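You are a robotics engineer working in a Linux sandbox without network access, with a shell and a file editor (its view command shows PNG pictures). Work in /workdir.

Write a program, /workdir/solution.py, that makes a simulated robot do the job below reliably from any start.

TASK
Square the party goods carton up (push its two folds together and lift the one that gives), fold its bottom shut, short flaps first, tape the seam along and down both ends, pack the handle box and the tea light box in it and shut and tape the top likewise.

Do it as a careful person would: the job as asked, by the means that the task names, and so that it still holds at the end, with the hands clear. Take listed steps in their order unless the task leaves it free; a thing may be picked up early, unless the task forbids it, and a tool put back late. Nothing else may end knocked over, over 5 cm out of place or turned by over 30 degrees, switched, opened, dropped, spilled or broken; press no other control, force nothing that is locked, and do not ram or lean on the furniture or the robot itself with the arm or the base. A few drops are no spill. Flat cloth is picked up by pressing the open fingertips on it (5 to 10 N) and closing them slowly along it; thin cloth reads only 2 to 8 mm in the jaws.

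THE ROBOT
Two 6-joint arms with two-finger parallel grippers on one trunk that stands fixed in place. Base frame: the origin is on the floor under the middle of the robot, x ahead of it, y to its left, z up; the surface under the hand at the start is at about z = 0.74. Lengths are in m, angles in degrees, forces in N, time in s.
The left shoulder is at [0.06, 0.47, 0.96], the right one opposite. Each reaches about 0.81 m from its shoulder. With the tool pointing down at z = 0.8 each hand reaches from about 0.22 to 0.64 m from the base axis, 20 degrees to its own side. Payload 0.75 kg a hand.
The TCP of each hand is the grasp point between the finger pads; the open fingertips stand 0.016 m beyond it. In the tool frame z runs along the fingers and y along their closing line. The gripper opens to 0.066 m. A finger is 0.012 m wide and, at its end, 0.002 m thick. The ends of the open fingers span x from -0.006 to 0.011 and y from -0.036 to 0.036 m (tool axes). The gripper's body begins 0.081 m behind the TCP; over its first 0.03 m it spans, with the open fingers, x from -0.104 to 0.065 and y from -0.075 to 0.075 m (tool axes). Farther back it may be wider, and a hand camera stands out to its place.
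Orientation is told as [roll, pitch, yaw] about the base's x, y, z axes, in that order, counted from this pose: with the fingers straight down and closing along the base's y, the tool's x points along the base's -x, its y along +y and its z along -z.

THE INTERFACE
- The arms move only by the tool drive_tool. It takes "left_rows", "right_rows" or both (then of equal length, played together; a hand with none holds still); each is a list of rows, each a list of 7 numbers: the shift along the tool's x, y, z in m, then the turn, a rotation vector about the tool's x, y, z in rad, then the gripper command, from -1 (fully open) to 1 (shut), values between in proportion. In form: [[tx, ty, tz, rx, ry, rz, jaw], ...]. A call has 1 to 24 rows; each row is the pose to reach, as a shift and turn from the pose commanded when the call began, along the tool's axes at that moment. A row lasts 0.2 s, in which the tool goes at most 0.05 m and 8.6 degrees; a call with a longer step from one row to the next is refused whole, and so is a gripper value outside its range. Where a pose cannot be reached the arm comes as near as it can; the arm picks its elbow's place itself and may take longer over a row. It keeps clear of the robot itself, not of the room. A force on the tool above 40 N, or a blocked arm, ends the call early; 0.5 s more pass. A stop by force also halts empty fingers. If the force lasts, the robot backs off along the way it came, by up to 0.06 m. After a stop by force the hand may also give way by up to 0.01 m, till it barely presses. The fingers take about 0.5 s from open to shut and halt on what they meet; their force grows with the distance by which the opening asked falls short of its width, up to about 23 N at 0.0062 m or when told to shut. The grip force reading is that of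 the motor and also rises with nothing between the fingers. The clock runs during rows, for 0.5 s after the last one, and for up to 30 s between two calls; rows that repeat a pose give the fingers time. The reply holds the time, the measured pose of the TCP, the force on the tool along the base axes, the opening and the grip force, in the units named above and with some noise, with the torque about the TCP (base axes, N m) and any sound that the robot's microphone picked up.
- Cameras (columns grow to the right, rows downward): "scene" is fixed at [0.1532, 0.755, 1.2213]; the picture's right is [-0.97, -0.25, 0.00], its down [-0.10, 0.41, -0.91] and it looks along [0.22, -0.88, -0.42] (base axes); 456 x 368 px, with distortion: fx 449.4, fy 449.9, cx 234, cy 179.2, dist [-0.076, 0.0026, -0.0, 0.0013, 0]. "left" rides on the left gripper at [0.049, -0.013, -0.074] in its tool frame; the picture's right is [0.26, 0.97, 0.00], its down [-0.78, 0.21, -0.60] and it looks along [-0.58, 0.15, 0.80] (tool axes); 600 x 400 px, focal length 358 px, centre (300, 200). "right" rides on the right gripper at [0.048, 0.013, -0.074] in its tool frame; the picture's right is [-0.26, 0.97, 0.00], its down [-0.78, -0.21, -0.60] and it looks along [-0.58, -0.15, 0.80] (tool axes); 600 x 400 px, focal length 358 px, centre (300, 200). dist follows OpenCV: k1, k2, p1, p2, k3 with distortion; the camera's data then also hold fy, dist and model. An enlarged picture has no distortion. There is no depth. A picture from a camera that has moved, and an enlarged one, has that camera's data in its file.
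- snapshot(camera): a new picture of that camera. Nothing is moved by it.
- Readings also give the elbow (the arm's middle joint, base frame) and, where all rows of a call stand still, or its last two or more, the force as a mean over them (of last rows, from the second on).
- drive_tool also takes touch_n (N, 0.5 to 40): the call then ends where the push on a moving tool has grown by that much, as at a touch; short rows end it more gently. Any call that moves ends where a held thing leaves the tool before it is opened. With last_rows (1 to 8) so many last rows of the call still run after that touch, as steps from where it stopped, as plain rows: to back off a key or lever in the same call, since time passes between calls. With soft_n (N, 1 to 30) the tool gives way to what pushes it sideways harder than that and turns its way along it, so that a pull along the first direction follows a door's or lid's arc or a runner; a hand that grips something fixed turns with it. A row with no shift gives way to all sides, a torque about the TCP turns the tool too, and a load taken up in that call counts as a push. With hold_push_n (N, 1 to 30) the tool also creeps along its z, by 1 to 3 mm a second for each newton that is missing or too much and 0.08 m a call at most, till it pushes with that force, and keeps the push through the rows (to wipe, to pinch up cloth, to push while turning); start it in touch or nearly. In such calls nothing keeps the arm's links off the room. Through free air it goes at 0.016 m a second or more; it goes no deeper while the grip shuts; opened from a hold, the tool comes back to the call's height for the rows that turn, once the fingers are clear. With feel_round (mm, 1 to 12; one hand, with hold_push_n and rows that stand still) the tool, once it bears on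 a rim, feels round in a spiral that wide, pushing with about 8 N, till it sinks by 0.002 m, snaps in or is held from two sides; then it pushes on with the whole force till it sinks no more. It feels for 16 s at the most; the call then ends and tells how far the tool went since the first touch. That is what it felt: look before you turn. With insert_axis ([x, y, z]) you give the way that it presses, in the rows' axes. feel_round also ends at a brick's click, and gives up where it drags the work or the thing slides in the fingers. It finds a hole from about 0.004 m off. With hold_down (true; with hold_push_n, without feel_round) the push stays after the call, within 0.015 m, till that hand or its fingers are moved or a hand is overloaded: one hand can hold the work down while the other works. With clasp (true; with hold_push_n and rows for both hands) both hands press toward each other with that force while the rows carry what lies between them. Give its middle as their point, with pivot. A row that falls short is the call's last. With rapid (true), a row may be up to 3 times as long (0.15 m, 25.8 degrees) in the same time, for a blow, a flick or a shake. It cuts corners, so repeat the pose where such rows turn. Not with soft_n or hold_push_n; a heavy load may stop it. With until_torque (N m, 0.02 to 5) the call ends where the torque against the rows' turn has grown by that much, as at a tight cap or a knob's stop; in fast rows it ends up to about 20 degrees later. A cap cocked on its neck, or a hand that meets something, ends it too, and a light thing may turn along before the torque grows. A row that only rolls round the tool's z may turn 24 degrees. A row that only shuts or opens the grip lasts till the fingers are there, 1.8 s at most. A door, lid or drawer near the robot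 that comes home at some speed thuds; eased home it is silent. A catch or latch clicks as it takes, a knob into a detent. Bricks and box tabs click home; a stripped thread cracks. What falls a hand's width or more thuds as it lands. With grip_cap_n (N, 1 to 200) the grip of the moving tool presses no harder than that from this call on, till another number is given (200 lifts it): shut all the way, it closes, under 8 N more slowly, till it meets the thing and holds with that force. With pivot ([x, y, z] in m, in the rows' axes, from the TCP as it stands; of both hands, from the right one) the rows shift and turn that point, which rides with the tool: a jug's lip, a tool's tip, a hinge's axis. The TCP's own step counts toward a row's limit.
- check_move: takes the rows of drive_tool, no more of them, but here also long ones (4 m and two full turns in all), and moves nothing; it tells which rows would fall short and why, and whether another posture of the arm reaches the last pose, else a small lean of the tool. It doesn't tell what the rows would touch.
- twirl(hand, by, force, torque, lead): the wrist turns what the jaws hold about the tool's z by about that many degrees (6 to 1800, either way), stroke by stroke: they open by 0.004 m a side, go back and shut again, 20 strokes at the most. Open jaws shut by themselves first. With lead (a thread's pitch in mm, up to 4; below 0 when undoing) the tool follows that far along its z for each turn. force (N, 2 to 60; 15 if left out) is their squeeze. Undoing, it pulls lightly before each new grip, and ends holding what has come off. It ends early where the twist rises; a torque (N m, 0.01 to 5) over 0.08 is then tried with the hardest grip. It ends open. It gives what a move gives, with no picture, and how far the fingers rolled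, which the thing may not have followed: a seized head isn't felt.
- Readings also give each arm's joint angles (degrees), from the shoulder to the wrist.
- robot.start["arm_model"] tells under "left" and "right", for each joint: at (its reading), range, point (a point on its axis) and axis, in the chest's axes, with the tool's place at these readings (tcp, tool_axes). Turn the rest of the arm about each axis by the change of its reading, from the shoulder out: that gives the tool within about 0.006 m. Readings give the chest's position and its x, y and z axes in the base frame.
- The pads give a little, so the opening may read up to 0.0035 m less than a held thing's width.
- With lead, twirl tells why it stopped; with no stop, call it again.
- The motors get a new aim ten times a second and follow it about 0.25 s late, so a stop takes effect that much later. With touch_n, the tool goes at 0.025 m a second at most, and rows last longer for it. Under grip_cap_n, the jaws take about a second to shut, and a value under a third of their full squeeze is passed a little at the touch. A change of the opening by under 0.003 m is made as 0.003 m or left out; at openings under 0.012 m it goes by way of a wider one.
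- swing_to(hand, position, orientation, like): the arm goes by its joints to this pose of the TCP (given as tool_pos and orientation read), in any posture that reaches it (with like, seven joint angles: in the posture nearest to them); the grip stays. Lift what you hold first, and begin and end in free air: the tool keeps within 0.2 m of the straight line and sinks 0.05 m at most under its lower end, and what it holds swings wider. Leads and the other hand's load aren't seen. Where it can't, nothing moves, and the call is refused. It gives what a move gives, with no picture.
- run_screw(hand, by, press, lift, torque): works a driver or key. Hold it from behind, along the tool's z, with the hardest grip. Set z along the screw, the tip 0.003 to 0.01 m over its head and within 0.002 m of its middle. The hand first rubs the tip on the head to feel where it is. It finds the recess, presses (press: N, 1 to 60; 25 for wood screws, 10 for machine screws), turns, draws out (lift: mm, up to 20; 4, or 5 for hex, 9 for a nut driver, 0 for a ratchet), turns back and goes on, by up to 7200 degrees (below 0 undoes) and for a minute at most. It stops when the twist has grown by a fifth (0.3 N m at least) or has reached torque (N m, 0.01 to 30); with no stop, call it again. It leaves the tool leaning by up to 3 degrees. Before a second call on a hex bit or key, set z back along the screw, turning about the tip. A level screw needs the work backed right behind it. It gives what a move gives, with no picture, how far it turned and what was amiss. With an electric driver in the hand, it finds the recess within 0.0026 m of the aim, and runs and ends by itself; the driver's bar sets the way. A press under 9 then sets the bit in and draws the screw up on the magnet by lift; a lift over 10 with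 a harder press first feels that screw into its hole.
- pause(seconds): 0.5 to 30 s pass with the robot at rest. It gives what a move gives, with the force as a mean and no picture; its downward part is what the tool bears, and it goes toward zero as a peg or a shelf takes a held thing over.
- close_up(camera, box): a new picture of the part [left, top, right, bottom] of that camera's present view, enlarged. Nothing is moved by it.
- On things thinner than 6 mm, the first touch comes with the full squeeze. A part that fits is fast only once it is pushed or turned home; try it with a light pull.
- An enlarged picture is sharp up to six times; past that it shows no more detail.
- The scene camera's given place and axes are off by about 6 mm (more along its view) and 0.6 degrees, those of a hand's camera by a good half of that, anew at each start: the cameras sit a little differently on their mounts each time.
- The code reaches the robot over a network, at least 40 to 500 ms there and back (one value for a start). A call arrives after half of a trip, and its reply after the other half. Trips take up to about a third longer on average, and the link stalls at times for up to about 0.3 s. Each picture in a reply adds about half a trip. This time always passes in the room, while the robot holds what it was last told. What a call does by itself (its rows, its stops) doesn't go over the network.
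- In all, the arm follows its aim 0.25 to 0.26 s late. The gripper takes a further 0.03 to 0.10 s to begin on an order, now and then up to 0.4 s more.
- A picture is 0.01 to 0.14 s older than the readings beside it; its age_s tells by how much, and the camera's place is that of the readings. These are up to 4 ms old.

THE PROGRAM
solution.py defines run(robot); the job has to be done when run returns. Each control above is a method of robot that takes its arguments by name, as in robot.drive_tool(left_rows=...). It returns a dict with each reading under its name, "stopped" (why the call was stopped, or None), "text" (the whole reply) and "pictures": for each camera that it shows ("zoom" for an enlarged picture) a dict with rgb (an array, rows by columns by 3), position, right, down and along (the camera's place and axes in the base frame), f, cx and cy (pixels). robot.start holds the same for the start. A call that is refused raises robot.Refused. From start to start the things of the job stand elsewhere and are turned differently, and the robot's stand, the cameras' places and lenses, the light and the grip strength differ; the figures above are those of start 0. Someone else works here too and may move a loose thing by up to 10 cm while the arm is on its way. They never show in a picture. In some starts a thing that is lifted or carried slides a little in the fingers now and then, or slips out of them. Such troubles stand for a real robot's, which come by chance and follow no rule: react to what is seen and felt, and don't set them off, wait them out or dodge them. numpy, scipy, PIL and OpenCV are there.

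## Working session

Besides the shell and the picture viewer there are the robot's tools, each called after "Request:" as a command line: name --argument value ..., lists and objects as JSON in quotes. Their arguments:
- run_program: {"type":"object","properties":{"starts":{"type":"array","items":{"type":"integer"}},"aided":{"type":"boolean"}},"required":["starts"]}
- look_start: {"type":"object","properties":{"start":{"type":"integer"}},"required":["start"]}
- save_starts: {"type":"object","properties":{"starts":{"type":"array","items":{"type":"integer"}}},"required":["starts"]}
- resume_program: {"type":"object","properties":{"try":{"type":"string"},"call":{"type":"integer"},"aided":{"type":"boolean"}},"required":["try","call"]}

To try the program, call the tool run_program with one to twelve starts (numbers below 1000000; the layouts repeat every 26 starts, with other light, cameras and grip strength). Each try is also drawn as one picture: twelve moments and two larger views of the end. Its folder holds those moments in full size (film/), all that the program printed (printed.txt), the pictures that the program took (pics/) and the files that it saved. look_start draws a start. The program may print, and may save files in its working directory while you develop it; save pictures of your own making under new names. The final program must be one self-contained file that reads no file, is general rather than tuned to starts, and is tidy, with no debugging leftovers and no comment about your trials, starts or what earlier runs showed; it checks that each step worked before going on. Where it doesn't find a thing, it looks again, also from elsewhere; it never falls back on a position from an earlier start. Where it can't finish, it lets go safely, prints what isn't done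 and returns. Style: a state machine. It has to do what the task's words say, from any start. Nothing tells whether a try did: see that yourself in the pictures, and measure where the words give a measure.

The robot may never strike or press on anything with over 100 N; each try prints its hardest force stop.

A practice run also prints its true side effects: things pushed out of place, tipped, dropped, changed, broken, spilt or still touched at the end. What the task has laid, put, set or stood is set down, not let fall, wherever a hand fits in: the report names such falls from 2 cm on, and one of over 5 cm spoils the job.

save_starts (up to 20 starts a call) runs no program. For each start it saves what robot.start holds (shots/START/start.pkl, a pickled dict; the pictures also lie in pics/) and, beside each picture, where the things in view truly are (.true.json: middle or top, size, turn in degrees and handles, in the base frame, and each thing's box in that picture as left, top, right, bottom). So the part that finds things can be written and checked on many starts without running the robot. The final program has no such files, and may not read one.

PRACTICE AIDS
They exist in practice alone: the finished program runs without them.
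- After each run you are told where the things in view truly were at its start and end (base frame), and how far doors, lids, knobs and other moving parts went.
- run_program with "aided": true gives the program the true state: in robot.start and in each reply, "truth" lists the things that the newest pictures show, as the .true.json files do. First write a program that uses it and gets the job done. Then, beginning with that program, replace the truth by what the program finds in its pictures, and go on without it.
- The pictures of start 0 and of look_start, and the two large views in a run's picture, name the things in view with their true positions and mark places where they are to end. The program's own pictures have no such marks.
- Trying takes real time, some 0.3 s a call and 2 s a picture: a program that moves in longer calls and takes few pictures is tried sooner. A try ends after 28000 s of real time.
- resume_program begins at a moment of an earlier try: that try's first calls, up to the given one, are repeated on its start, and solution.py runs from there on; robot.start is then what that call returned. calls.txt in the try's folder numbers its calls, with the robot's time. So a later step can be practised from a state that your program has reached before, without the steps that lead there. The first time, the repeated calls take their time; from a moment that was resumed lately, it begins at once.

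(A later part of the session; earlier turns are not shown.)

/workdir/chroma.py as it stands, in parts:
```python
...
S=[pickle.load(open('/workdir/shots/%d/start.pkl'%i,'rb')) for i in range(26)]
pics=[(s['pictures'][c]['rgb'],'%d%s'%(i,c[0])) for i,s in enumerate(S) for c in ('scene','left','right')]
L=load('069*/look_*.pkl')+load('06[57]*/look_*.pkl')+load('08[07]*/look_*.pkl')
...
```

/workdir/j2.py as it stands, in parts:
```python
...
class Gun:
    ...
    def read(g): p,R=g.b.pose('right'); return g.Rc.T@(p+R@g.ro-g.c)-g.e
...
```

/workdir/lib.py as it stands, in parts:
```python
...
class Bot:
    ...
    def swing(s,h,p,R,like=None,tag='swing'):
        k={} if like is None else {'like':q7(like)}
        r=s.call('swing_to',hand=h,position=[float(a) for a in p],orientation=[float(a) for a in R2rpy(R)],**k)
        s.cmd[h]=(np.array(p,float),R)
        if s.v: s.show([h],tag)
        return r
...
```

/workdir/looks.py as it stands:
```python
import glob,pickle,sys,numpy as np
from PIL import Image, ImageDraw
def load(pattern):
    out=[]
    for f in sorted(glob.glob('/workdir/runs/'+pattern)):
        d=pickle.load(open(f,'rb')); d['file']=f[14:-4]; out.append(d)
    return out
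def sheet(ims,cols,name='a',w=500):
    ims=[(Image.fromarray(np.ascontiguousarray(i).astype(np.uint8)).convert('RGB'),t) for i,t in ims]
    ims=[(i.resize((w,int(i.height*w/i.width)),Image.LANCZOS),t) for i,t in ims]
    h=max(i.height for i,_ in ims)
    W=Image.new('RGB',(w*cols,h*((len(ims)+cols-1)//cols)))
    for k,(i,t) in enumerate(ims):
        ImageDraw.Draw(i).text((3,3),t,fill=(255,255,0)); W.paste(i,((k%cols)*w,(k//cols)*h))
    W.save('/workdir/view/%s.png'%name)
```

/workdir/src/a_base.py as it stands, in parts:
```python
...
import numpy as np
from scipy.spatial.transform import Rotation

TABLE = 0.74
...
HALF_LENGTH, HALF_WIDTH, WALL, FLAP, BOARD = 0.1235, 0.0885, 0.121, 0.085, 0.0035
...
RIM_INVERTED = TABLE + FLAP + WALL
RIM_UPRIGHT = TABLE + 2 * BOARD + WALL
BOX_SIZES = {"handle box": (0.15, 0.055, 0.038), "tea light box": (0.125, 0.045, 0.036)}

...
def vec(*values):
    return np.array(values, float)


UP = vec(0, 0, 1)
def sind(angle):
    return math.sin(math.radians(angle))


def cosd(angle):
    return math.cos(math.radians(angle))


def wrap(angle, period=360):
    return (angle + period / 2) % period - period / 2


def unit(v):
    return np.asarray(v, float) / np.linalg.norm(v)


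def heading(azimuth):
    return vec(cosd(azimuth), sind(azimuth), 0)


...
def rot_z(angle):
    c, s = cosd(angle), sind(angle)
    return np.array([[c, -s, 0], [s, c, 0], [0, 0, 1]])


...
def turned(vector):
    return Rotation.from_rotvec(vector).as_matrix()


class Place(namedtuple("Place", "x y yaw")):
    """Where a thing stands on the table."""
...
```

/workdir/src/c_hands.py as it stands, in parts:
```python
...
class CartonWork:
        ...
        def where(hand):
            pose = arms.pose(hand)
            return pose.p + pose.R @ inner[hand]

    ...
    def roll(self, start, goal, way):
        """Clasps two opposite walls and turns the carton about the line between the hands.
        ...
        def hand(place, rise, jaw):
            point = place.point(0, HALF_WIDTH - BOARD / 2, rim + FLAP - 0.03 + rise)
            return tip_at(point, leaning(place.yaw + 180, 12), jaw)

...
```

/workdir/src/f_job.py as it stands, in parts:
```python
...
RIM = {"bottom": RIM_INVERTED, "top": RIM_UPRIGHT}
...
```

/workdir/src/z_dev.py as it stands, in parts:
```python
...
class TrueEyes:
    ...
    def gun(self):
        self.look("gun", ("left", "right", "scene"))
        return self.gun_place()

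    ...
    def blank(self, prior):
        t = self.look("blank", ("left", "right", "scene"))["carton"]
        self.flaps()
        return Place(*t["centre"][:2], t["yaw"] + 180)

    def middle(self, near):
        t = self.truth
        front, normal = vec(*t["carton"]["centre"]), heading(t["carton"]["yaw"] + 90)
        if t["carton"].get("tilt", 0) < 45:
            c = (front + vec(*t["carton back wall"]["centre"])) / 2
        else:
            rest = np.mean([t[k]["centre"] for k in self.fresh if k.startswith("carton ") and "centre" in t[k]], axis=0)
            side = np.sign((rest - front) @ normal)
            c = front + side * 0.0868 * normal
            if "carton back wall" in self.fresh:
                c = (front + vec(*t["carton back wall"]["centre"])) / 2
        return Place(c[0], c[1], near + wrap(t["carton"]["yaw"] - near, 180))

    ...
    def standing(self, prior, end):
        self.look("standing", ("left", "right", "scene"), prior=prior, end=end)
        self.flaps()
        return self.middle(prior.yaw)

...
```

View /workdir/view/a.png

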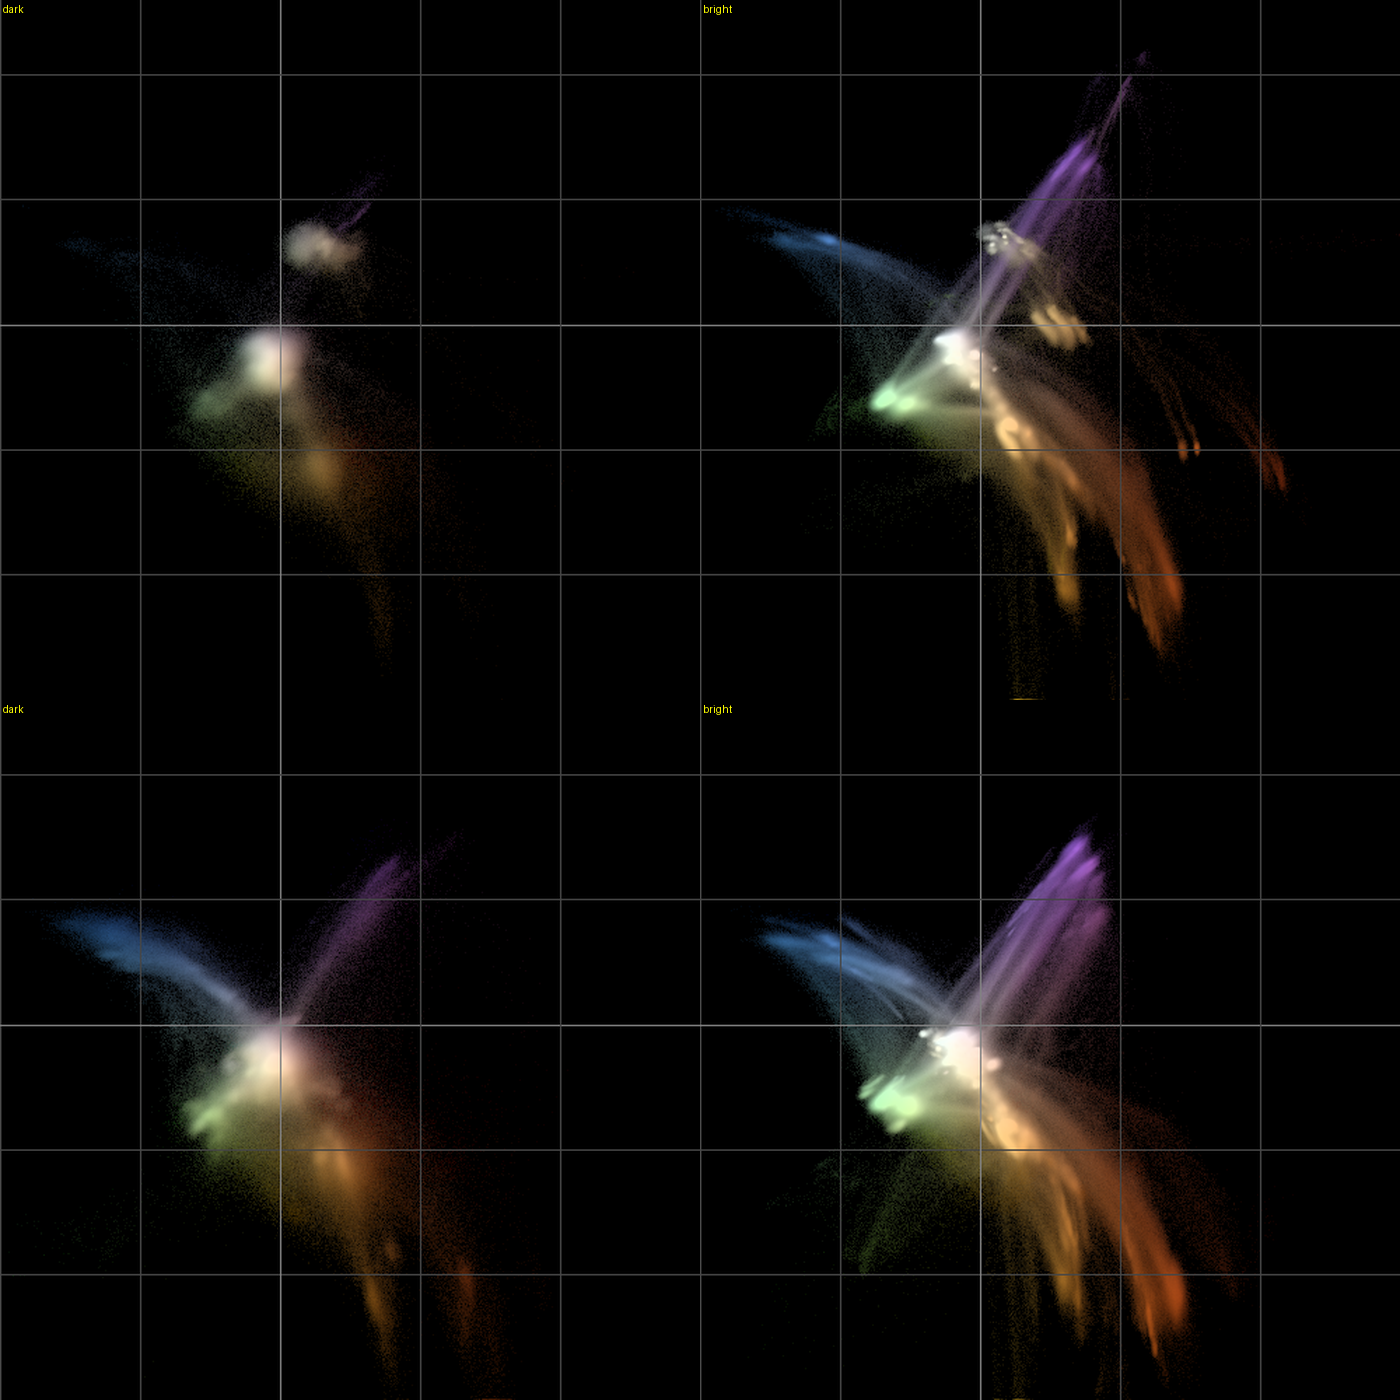

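```bash
cd /workdir && cat > src/b_eyes.py <<'EOF'


# ---------------------------------------------------------------------------- pictures

# Each colour as (log red/green, log blue/green) from grey, and how far it spreads along and across that.
COLOURS = {"mat": ((-0.25, -0.24), 0.10, 0.08), "card": ((0.22, -0.38), 0.11, 0.08), "tape": ((0.42, -0.88), 0.2, 0.1),
           "orange": ((0.74, -0.85), 0.3, 0.11), "purple": ((0.38, 0.62), 0.25, 0.12), "blue": ((-0.5, 0.38), 0.22, 0.12),
           "grey": ((0.03, -0.01), 0.09, 0.08)}


def colour_shares(rgb):
    """How much each pixel looks like each colour. Dark grey, as on the robot, counts for none."""
    level = np.log(cv2.GaussianBlur(rgb.astype(np.float32), (0, 0), 0.7) + 4)
    chroma = level[..., [0, 2]] - level[..., [1]]
    greys = chroma[(np.linalg.norm(chroma, axis=2) < 0.16) & (level[..., 1] > 3.2)]
    chroma = chroma - (np.median(greys, axis=0) if len(greys) > 500 else 0)
    fits = {}
    for name, (centre, along, across) in COLOURS.items():
        a, b = unit(centre)
        offset = (chroma - centre) @ np.array([[a / along, -b / across], [b / along, a / across]])
        fits[name] = (1 + (offset ** 2).sum(axis=2) / 4) ** -4
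    total = sum(fits.values()) / np.clip((level.max(axis=2) - 2.6) / 0.5, 1e-6, 1)
    shares = {name: (fit / total).astype(np.float32) for name, fit in fits.items()}
    shares["grey"] *= np.clip((level[..., 1] - 4.65) / 0.3, 0, 1)
    return shares


class View:
    """A picture with its camera. A hand's camera is truly turned by some degrees about that hand."""

    def __init__(self, picture, hand_position=None):
        self.position = vec(*picture["position"])
        self.axes = np.array([picture[axis] for axis in ("right", "down", "along")], float).T
        self.focal = vec(picture["f"], picture.get("fy", picture["f"]))
        self.centre = vec(picture["cx"], picture["cy"]) - 0.5
        self.rgb = np.ascontiguousarray(picture["rgb"])
        if picture.get("dist") is not None:
            matrix = np.block([[np.diag(self.focal), self.centre[:, None]], [UP]])
            self.rgb = cv2.undistort(self.rgb, matrix, vec(*picture["dist"]))
        self.on_hand = hand_position is not None
        self.pivot = hand_position if self.on_hand else self.position
        turn, shift = (math.radians(3), 0.005) if self.on_hand else (math.radians(0.45), 0.005)
        self.slack = vec(turn, turn, turn, shift, shift, shift, 0.6)
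        self.shares = colour_shares(self.rgb)

    def camera(self, correction=None):
        """The camera's place and axes; a correction holds a turn, a shift and the swelling of outlines."""
        if correction is None:
            return self.position, self.axes
        turn = turned(correction[:3])
        return self.pivot + turn @ (self.position - self.pivot) + correction[3:6], turn @ self.axes

    def project(self, points, correction=None):
        position, axes = self.camera(correction)
        local = (points - position) @ axes
        return np.where(local[..., 2:] > 0.02, local[..., :2] / np.maximum(local[..., 2:], 0.02), 9) * self.focal + self.centre

    def rays(self, pixels, correction=None):
        position, axes = self.camera(correction)
        flat = (pixels - self.centre) / self.focal
        return position, np.concatenate([flat, np.ones_like(flat[..., :1])], axis=-1) @ axes.T

    def covers(self, faces, pixels, correction):
        """Which of the pixels show one of the faces."""
        position, rays = self.rays(pixels, correction)
        normals = np.cross(faces[:, 1], faces[:, 2])
        duals = np.linalg.inv(np.stack([faces[:, 1], faces[:, 2], normals], axis=-1))
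        start, step = np.einsum("fij,fj->fi", duals, position - faces[:, 0]), np.einsum("fij,nj->nfi", duals, rays)
        depth = -start[:, 2] / np.where(np.abs(step[..., 2]) > 1e-9, step[..., 2], 1e-9)
        inside = np.abs(start[:, :2] + depth[..., None] * step[..., :2] - 0.5).max(axis=2) <= 0.5
        return (inside & (depth > 0)).any(axis=1)

    def evidence(self, colours, ignored=()):
        """1 where a pixel has one of the colours, -1 where it has another, and 0 where that is unknown."""
        return sum(share if name in colours else -share for name, share in self.shares.items() if name not in ignored)


def sample(image, pixels):
    """The image's values at the pixels, with 0 outside it."""
    return ndimage.map_coordinates(image, [pixels[..., 1], pixels[..., 0]], order=1, cval=0.0)


# ---------------------------------------------------------------------------- models of the things

# A model gives, for its own measures, a thing's faces in its own frame: each as a corner and two edges.
Model = namedtuple("Model", "faces colours ignored")


def cuboid(low, high):
    low, edges = vec(*low), np.diag(vec(*high) - vec(*low))
    return [(low + far * edges[i], edges[i - 1], edges[i - 2]) for i in range(3) for far in (0, 1)]


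def drum(x, y, radius, low, high):
    rim = [vec(x, y, high) + radius * heading(angle) for angle in range(0, 361, 30)]
    return ([(a, b - a, (low - high) * UP) for a, b in zip(rim, rim[1:])]
            + [(rim[i], rim[i + 1] - rim[i], rim[i + 7] - rim[i]) for i in range(6)])


def box_model(name):
    length, width, height = BOX_SIZES[name]
    faces = cuboid((-length / 2, -width / 2, TABLE), (length / 2, width / 2, TABLE + height))
    return Model(lambda: faces, ("purple",) if name == "handle box" else ("orange", "tape"), ("grey", "card"))


def gun_faces():
    return drum(0, 0, 0.0535, TABLE + 0.005, TABLE + 0.053) + cuboid((-0.188, -0.0375, TABLE + 0.012),
                                                                     (-0.07, -0.0155, TABLE + 0.046))


def tube_faces(opening):
    """The carton on its front wall, opened by an angle; flat, it is the blank."""
    corner, length = vec(0.1225, -FLAP - WALL / 2, TABLE + 0.002), vec(0, 2 * FLAP + WALL, 0)
    long, short = vec(-0.245, 0, 0), vec(-0.173 * cosd(opening), 0, 0.173 * sind(opening) + 0.003)
    return [(corner, long, length), (corner, short, length), (corner + short, long, length),
            (corner + long, short, length)]


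def standing_faces(end, skew, left, right, long_flaps):
    """The standing carton, out of square by skew, with its upper flaps folded in by these angles."""
    along, across = vec(HALF_LENGTH - 0.001, 0, 0), (HALF_WIDTH - 0.001) * heading(90 + skew)
    corners = [a * along + b * across for a, b in ((1, -1), (1, 1), (-1, 1), (-1, -1), (1, -1))]
    faces = [(corners[0] + TABLE * UP, -2 * along, 2 * across)] if end == "top" else []
    for a, b, angle, lift in zip(corners, corners[1:], (left, long_flaps, right, long_flaps), (0, BOARD) * 2):
        hinge, inward = a + (RIM[end] + lift) * UP, np.cross(UP, unit(b - a))
        faces += [(hinge, b - a, (TABLE - hinge[2]) * UP), (hinge, b - a, FLAP * (cosd(angle) * UP + sind(angle) * inward))]
    return faces


GUN_MODEL = Model(gun_faces, ("blue", "tape", "orange"), ("card",))
CARD = dict(colours=("card", "tape"), ignored=("orange",))


def placed(model, values):
    """The model's faces in the base frame; values holds x, y, yaw and the model's own measures."""
    faces = np.array(model.faces(*values[3:])) @ rot_z(values[2]).T
    faces[:, 0, :2] += values[:2]
    return faces


def spots(faces, index, shares):
    return faces[index, 0] + np.einsum("ni,nij->nj", shares, faces[index, 1:])


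# ---------------------------------------------------------------------------- fitting models to pictures

Fit = namedtuple("Fit", "values spread support edges corrections")


def search(model, views, xs, ys, yaws, measures=((),)):
    """Of all these places and measures, those at which most of the model falls on its colours."""
    maps = [cv2.GaussianBlur(view.evidence(model.colours, model.ignored), (0, 0), 9 if view.on_hand else 2)
            for view in views]
    shifts = np.array(list(itertools.product(xs, ys, (0,))))
    random, best = np.random.default_rng(0), (-np.inf, None)
    for own in measures:
        faces = np.array(model.faces(*own))
        areas = np.linalg.norm(np.cross(faces[:, 1], faces[:, 2]), axis=1)
        points = spots(faces, random.choice(len(faces), 150, p=areas / areas.sum()), random.beta(0.6, 0.6, (150, 2)))
        for yaw in yaws:
            cloud = shifts[:, None] + points @ rot_z(yaw).T
            scores = sum(sample(image, view.project(cloud)).mean(axis=1) * (0.5 if view.on_hand else 1)
                         for view, image in zip(views, maps))
            if scores.max() > best[0]:
                best = scores.max(), vec(*shifts[scores.argmax(), :2], yaw, *own)
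    return best[1]


def aim(view, faces, evidence):
    """The correction that turns a hand's camera so that the faces fall on their colours."""
    if not view.on_hand:
        return np.zeros(7)
    cell, span = 4, 11
    coarse = cv2.resize(evidence, None, fx=1 / cell, fy=1 / cell, interpolation=cv2.INTER_AREA)
    rows, columns = np.mgrid[-span:coarse.shape[0] + span, -span:coarse.shape[1] + span]
    pixels = np.stack([columns, rows], axis=-1).reshape(-1, 2) * cell + (cell - 1) / 2
    mask = view.covers(faces, pixels, None).reshape(rows.shape).astype(np.float32)
    scores = cv2.matchTemplate(mask, coarse, cv2.TM_CCORR) / (mask.sum() + 20)
    offsets = np.mgrid[span:-span - 1:-1, span:-span - 1:-1] * cell
    down, right = offsets.reshape(2, -1)[:, (scores - 0.15 * (offsets ** 2).sum(axis=0) / (span * cell) ** 2).argmax()]
    return np.concatenate([view.axes @ vec(down, -right, 0) / view.focal[0], np.zeros(4)])


def edge_spots(faces, spacing):
    """Points along all the faces' edges: the face, the shares of its two edges, and which edge it follows."""
    found = [(index, np.roll((share, far), edge), edge) for index, face in enumerate(faces) for edge in (0, 1)
             for count in [math.ceil(np.linalg.norm(face[1 + edge]) / spacing)]
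             for share in (np.arange(count) + 0.5) / count for far in (0, 1)]
    return [np.array(column) for column in zip(*found)]


def find_outline(view, evidence, faces, edges, correction, reach):
    """Follows the model's outline and looks across it, reach pixels each way, for where the colours end.

    Returns the points on the outline, their outward normals, how far out the colours end, and whether
    that was seen sharply. Where the thing is hidden, only a bound is known, and the offset is what breaks it.
    """
    index, shares, edge = edges
    points = spots(faces, index, shares)
    pixels = view.project(points, correction)
    tangents = view.project(points + 0.01 * faces[index, 1 + edge], correction) - pixels
    normals = tangents[:, ::-1] * (1, -1) / (np.linalg.norm(tangents, axis=1, keepdims=True) + 1e-9)
    side = (view.covers(faces, pixels - 1.5 * normals, correction).astype(int)
            - view.covers(faces, pixels + 1.5 * normals, correction))
    keep = np.flatnonzero((side != 0) & np.all((pixels > 2) & (pixels < vec(*evidence.shape[::-1]) - 3), axis=1))
    normals = normals[keep] * side[keep, None]
    steps = np.linspace(-reach, reach, 41)
    profiles = sample(evidence, pixels[keep, None] + (steps[:, None] + correction[6]) * normals[:, None])
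    sums = (np.cumsum(profiles, axis=1) - profiles / 2) * (steps[1] - steps[0])
    near_best = sums >= sums.max(axis=1, keepdims=True) - 0.35
    inner, outer = steps[near_best.argmax(axis=1)], steps[40 - near_best[:, ::-1].argmax(axis=1)]
    sharp = (outer - inner < 3.5) & (inner > -reach) & (outer < reach)
    return keep, normals, np.where(sharp, (inner + outer) / 2, np.clip(0, inner, outer)), sharp


def fit(model, views, start, slack, reaches=(24, 24, 16, 12, 8, 8, 6, 6, 6)):
    """Moves the model, and the cameras within their slack, till its outline lies on that in the views."""
    maps = [view.evidence(model.colours, model.ignored) for view in views]
    faces = placed(model, start)
    edges = edge_spots(faces, np.ptp(faces[:, 0], axis=0).max() / 35)
    count = len(start)
    slacks = np.concatenate([slack] + [view.slack for view in views])
    expected = np.concatenate([start, np.zeros(7 * len(views))])
    state = np.concatenate([start] + [aim(view, faces, image) for view, image in zip(views, maps)])
    for reach in reaches:
        faces = placed(model, state[:count])
        nudged = [placed(model, state[:count] + 0.01 * nudge) for nudge in np.diag(slack)]
        normal, pull, agreeing, telling = np.eye(len(state)), (expected - state) / slacks, [], []
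        for number, (view, image) in enumerate(zip(views, maps)):
            own = slice(count + 7 * number, count + 7 * number + 7)
            keep, normals, offsets, sharp = find_outline(view, image, faces, edges, state[own], reach)
            index, shares = edges[0][keep], edges[1][keep]
            points = spots(faces, index, shares)
            moved = ([view.project(spots(other, index, shares), state[own]) for other in nudged]
                     + [view.project(points, state[own] + 0.01 * nudge) for nudge in np.diag(view.slack)])
            slopes = ((np.array(moved) - view.project(points, state[own])) * normals).sum(axis=2).T / 0.01
            slopes[:, -1] = view.slack[-1]
            rows = np.zeros((len(keep), len(state)))
            rows[:, :count], rows[:, own] = slopes[:, :count], slopes[:, count:]
            used = sharp | (offsets != 0)
            weights = used * np.clip(1 - (offsets / (0.8 * reach)) ** 2, 0, 1) ** 2 * 12 / reach / (10 + used.sum() / 15)
            normal += rows.T @ (weights[:, None] * rows)
            pull += rows.T @ (weights * offsets)
            agreeing.append(np.sum(sharp & (np.abs(offsets) < 2.5)))
            telling.append(np.sum(sharp | (np.abs(offsets) >= 2.5)))
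        state = state + slacks * np.linalg.solve(normal, pull)
    spread = slack * np.sqrt(np.diag(np.linalg.inv(normal))[:count])
    return Fit(state[:count], spread, sum(agreeing) / (sum(telling) + 5), agreeing, state[count:].reshape(-1, 7))
EOF
sed -i 's/^from scipy.spatial.transform import Rotation/from scipy import ndimage\nfrom scipy.spatial.transform import Rotation/; s/^RIM_UPRIGHT = TABLE + 2 \* BOARD + WALL/&\nRIM = {"bottom": RIM_INVERTED, "top": RIM_UPRIGHT}/' src/a_base.py && sed -i '/^RIM = /d' src/f_job.py
cat > vt.py <<'EOF'
import sys,time; sys.path.insert(0,'/workdir')
from looks import *
exec(open('/workdir/src/a_base.py').read()+open('/workdir/src/b_eyes.py').read())
np.set_printoptions(precision=3,suppress=True,linewidth=200)
def views_of(d,cams=('left','right','scene')):
    return [View(d['pictures'][c], vec(*d['hands'][c][0]) if c!='scene' else None) for c in cams if c in d['pictures']]
PAL=dict(mat=(0,160,0),card=(200,160,110),tape=(255,200,0),orange=(255,80,0),purple=(170,0,255),blue=(0,90,255),grey=(255,255,255))
def classes(v): return sum(s[...,None]*np.array(PAL[k]) for k,s in v.shares.items())
def overlay(v,model,values,corr,crop=True):
    faces=placed(model,values); edges=edge_spots(faces,np.ptp(faces[:, 0], axis=0).max()/60)
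    keep,n,off,sharp=find_outline(v,v.evidence(model.colours,model.ignored),faces,edges,corr,6)
    px=v.project(spots(faces,edges[0][keep],edges[1][keep]),corr)
    im=cv2.resize(np.clip((v.rgb/255)**0.7*255,0,255).astype(np.uint8),None,fx=3,fy=3,interpolation=cv2.INTER_CUBIC)
    for p,o,s in zip(px,off,sharp):
        cv2.circle(im,tuple(int(x) for x in p*3+1.5),2,(0,255,255) if s and abs(o)<2.5 else (255,0,0) if abs(o)>=2.5 else (255,255,255),-1)
    if crop and len(px):
        c=(px.min(0)+px.max(0))/2*3; h=max(np.ptp(px,axis=0).max()*3*0.6,90)
        im=cv2.getRectSubPix(im,(int(2*h),int(1.6*h)),tuple(float(x) for x in c))
    return im
def true_standing(d,near):
    t=d['truth']
    if 'carton' not in d['fresh'] or 'carton back wall' not in d['fresh']: return None
    c=(vec(*t['carton']['centre'])+vec(*t['carton back wall']['centre']))/2
    return vec(c[0],c[1],near+wrap(t['carton']['yaw']-near,180))
EOF
python3 - <<'EOF'
exec(open('/workdir/vt.py').read())
L=load('069_start0/look_*gun.pkl')[:1]+load('087_start17/look_*standing.pkl')[1:2]+load('067_start7/look_*standing.pkl')[-1:]+load('065_start7/look_*standing.pkl')[-1:]
ims=[]
for d in L:
    for v in views_of(d): ims+=[(v.rgb,d['file']),(classes(v),'')]
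sheet(ims,6,w=330)
EOF
```

```text
(no output)
```

View /workdir/view/a.png

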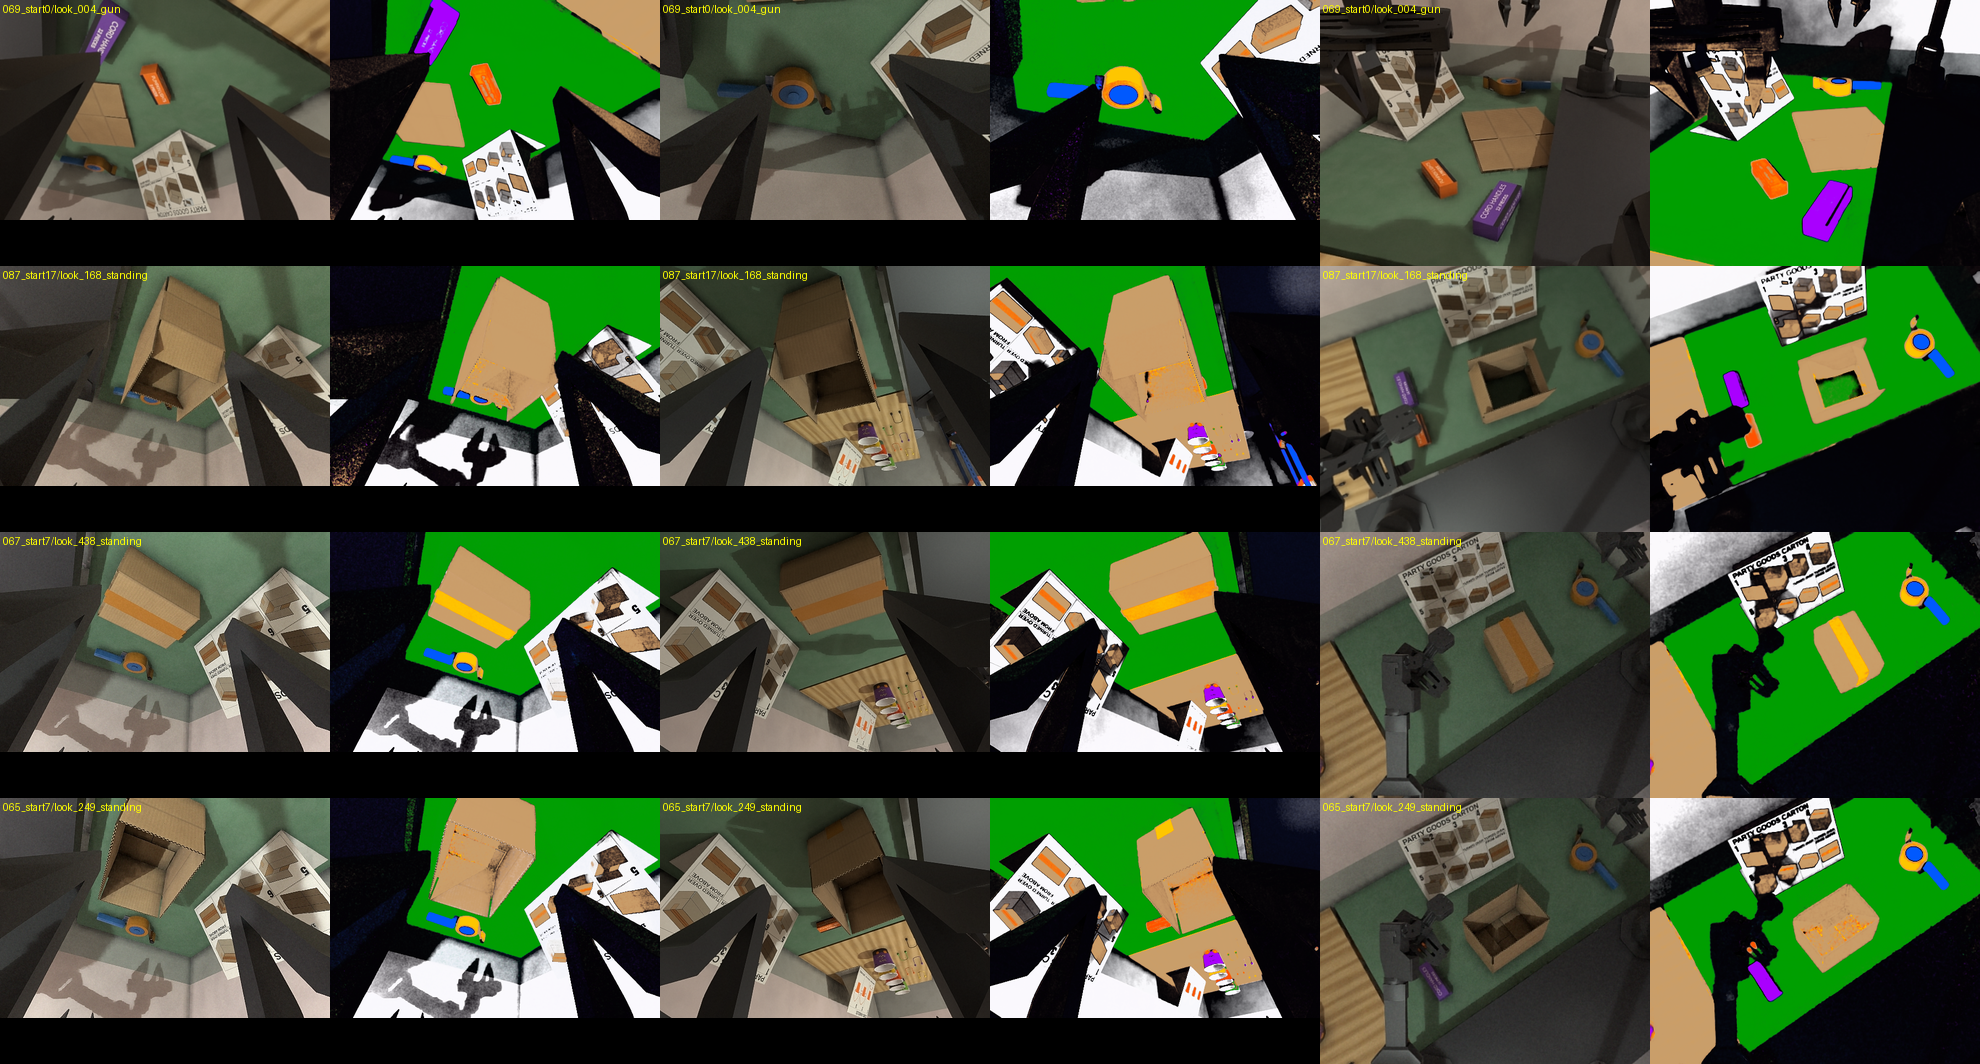

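```bash
cd /workdir && cat > vt1.py <<'EOF'
exec(open('/workdir/vt.py').read())
L=load('087_start17/look_*standing.pkl')+load('086_start17/look_*standing.pkl')[1:]+load('067_start7/look_*standing.pkl')+load('065_start7/look_*standing.pkl')
ims=[]
for d in L:
    t0=time.time()
    V=views_of(d); prior=Place(*d['info']['prior']); end=d['info']['end']; T=d['truth']
    fl=[T.get('carton %s %s flap'%(s,end),{}).get('now',0) for s in ('left','right','front')]
    model=Model(lambda skew,l,r: standing_faces(end,skew,l,r,90 if fl[2]>45 else 0),**CARD)
    g=(0,)+tuple(95 if f>70 else 35 if f>15 else 0 for f in fl[:2])
    s=search(model,V,prior.x+np.arange(-0.12,0.121,0.015),prior.y+np.arange(-0.12,0.121,0.015),prior.yaw+np.arange(-24,25,8),[g])
    t1=time.time()
    f=fit(model,V,s,vec(0.03,0.03,10,6,15,15))
    tr=true_standing(d,prior.yaw)
    print(d['file'][:18],end[0],'s',None if tr is None else ((s[:3]-tr)*(1e3,1e3,1)).round(0),'fit',None if tr is None else ((f.values[:3]-tr)*(1e3,1e3,1)).round(1),f.values[3:].round(0),'true',T['carton left wall']['now'],fl[:2],'sup %.2f'%f.support,[int(x) for x in f.edges],np.degrees(np.linalg.norm(f.corrections[:,:3],axis=1)).round(1),f.corrections[:,6].round(1),'%.1f %.1f'%(t1-t0,time.time()-t1))
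    if len(ims)<6 or d is L[-1]: ims+=[(overlay(v,model,f.values,c),d['file']) for v,c in zip(V,f.corrections)]
sheet(ims,3,w=560)
EOF
python3 vt1.py
```

```text
087_start17/look_1 b s None fit None [5. 4. 0.] true 95.4 [0.1, 0.2] sup 0.90 [284, 390, 425] [2.7 3.1 0.2] [-0.5  0.5  0.8] 0.3 0.1
087_start17/look_1 b s None fit None [-2. 31. 38.] true 87.8 [25.3, 36.0] sup 0.88 [245, 216, 428] [3.  2.6 0.1] [-0.3 -0.1  0.8] 0.2 0.1
087_start17/look_1 b s None fit None [ -2.  90. 104.] true 87.7 [103.4, 104.0] sup 0.86 [263, 254, 419] [3.1 2.7 0.2] [-0.3  0.   0.9] 0.2 0.1
087_start17/look_2 b s [ 8. -7. -1.] fit [ 6.4 -2.3 -0.2] [ -3.  90. 102.] true 87.7 [97.7, 97.9] sup 0.89 [207, 212, 289] [2.4 2.6 0.3] [-0.4  0.1  0.7] 0.2 0.1
086_start17/look_1 b s None fit None [-2. 57.  2.] true 87.8 [51.2, 1.4] sup 0.83 [222, 212, 381] [3.  2.4 0.3] [-0.5 -0.2  0.8] 0.2 0.1
067_start7/look_07 b s [-12.  15.   0.] fit [ 3.8  6.8 -0. ] [ -3.  93. 105.] true 87.6 [105.9, 106.5] sup 0.88 [213, 225, 305] [2.4 3.  0.6] [-0.4 -0.8  0.6] 0.2 0.1
067_start7/look_08 b s [-9.  9. -2.] fit [-9.4  3.7  0.9] [  0.  85. 101.] true 87.7 [100.6, 100.5] sup 0.77 [134, 96, 260] [4.1 5.6 0.4] [-0.7 -0.2  0.8] 0.2 0.1
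067_start7/look_10 b s [-8. 17. -2.] fit [1.6 4.5 0.4] [ -1.  85. 104.] true 87.7 [95.4, 95.7] sup 0.83 [167, 108, 273] [2.6 3.5 0.7] [-0.5 -0.2  0.6] 0.2 0.1
067_start7/look_20 b s [-4.  6.  3.] fit [2.1 8.6 0.1] [-2. 91. 87.] true 87.7 [93.0, 94.1] sup 0.87 [216, 198, 339] [2.4 3.  0.5] [-0.5 -0.1  0.5] 0.2 0.1
067_start7/look_21 t s None fit None [2. 2. 0.] true 87.7 [-0.0, 0.0] sup 0.97 [215, 162, 277] [2.4 3.7 0.5] [-0.9 -0.6 -0. ] 0.2 0.1
067_start7/look_23 t s None fit None [1. 9. 3.] true 87.7 [-0.0, 0.0] sup 0.94 [154, 259, 280] [2.8 1.5 0.9] [-0.6 -0.1  0.6] 0.2 0.1
067_start7/look_23 t s None fit None [1. 9. 2.] true 87.7 [-0.0, 0.0] sup 0.95 [154, 257, 271] [2.8 1.5 0.9] [-0.6 -0.1  0.6] 0.2 0.1
067_start7/look_26 t s None fit None [1. 9. 2.] true 87.7 [-0.0, 0.0] sup 0.94 [149, 261, 271] [2.8 1.8 0.9] [-0.6 -0.1  0.5] 0.2 0.1
067_start7/look_30 t s None fit None [1. 7. 3.] true 87.7 [-0.0, 0.0] sup 0.96 [156, 282, 272] [2.6 2.4 0.8] [-0.6 -0.3  0.5] 0.2 0.1
067_start7/look_31 t s None fit None [ 1. 95. 94.] true 87.7 [92.6, 93.0] sup 0.96 [200, 240, 285] [3.  3.4 0.7] [-0.7 -0.6  0.3] 0.2 0.1
067_start7/look_33 t s None fit None [ 2. 95. 95.] true 87.7 [92.4, 92.7] sup 0.92 [273, 201, 280] [3.1 4.1 0.3] [-0.9 -0.7  0. ] 0.2 0.1
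067_start7/look_43 t s None fit None [ 2. 89. 93.] true 87.9 [90.4, 90.3] sup 0.96 [372, 291, 356] [2.1 3.2 0.6] [-1.2 -0.9  0.3] 0.2 0.1
065_start7/look_06 b s [ 3. -3.  6.] fit [7.2 4.2 0.6] [-5.  2.  1.] true 86.1 [-0.0, 0.0] sup 0.91 [189, 200, 308] [2.6 2.  0.8] [-0.1 -0.4  0.8] 0.2 0.1
065_start7/look_07 b s [-12.  15.   0.] fit [ 3.5  6.9 -0. ] [ -3.  96. 106.] true 87.6 [105.9, 106.5] sup 0.88 [213, 226, 303] [2.4 3.  0.6] [-0.5 -0.8  0.6] 0.2 0.1
065_start7/look_08 b s [-5.  3.  0.] fit [ 6.4  4.2 -0.3] [ -2.  92. 108.] true 87.7 [101.0, 101.1] sup 0.85 [149, 118, 277] [2.3 2.4 0.8] [-0.5 -0.4  0.6] 0.2 0.1
065_start7/look_19 b s [-6.  6.  2.] fit [ 5.4  9.2 -0. ] [-2. 91. 87.] true 87.7 [93.0, 94.1] sup 0.90 [241, 225, 332] [2.  2.8 0.6] [-0.6 -0.1  0.3] 0.2 0.1
065_start7/look_20 t s None fit None [2. 0. 0.] true 87.7 [0.0, -0.0] sup 0.95 [255, 184, 267] [2.4 3.6 0.5] [-0.8 -0.6 -0.1] 0.2 0.1
065_start7/look_21 t s None fit None [1. 5. 2.] true 87.7 [0.0, -0.0] sup 0.96 [154, 206, 266] [2.6 3.2 0.7] [-0.8 -0.4  0.4] 0.2 0.1
065_start7/look_22 t s None fit None [1. 7. 3.] true 87.7 [0.0, -0.0] sup 0.96 [157, 216, 280] [3.  3.1 0.6] [-0.6 -0.4  0.4] 0.2 0.1
065_start7/look_23 t s None fit None [1. 6. 3.] true 87.7 [0.0, -0.0] sup 0.96 [154, 217, 281] [2.8 2.9 0.7] [-0.7 -0.4  0.4] 0.2 0.1
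065_start7/look_24 t s None fit None [1. 6. 2.] true 87.7 [0.0, -0.0] sup 0.95 [155, 214, 282] [2.7 3.1 0.7] [-0.8 -0.5  0.4] 0.2 0.1
```

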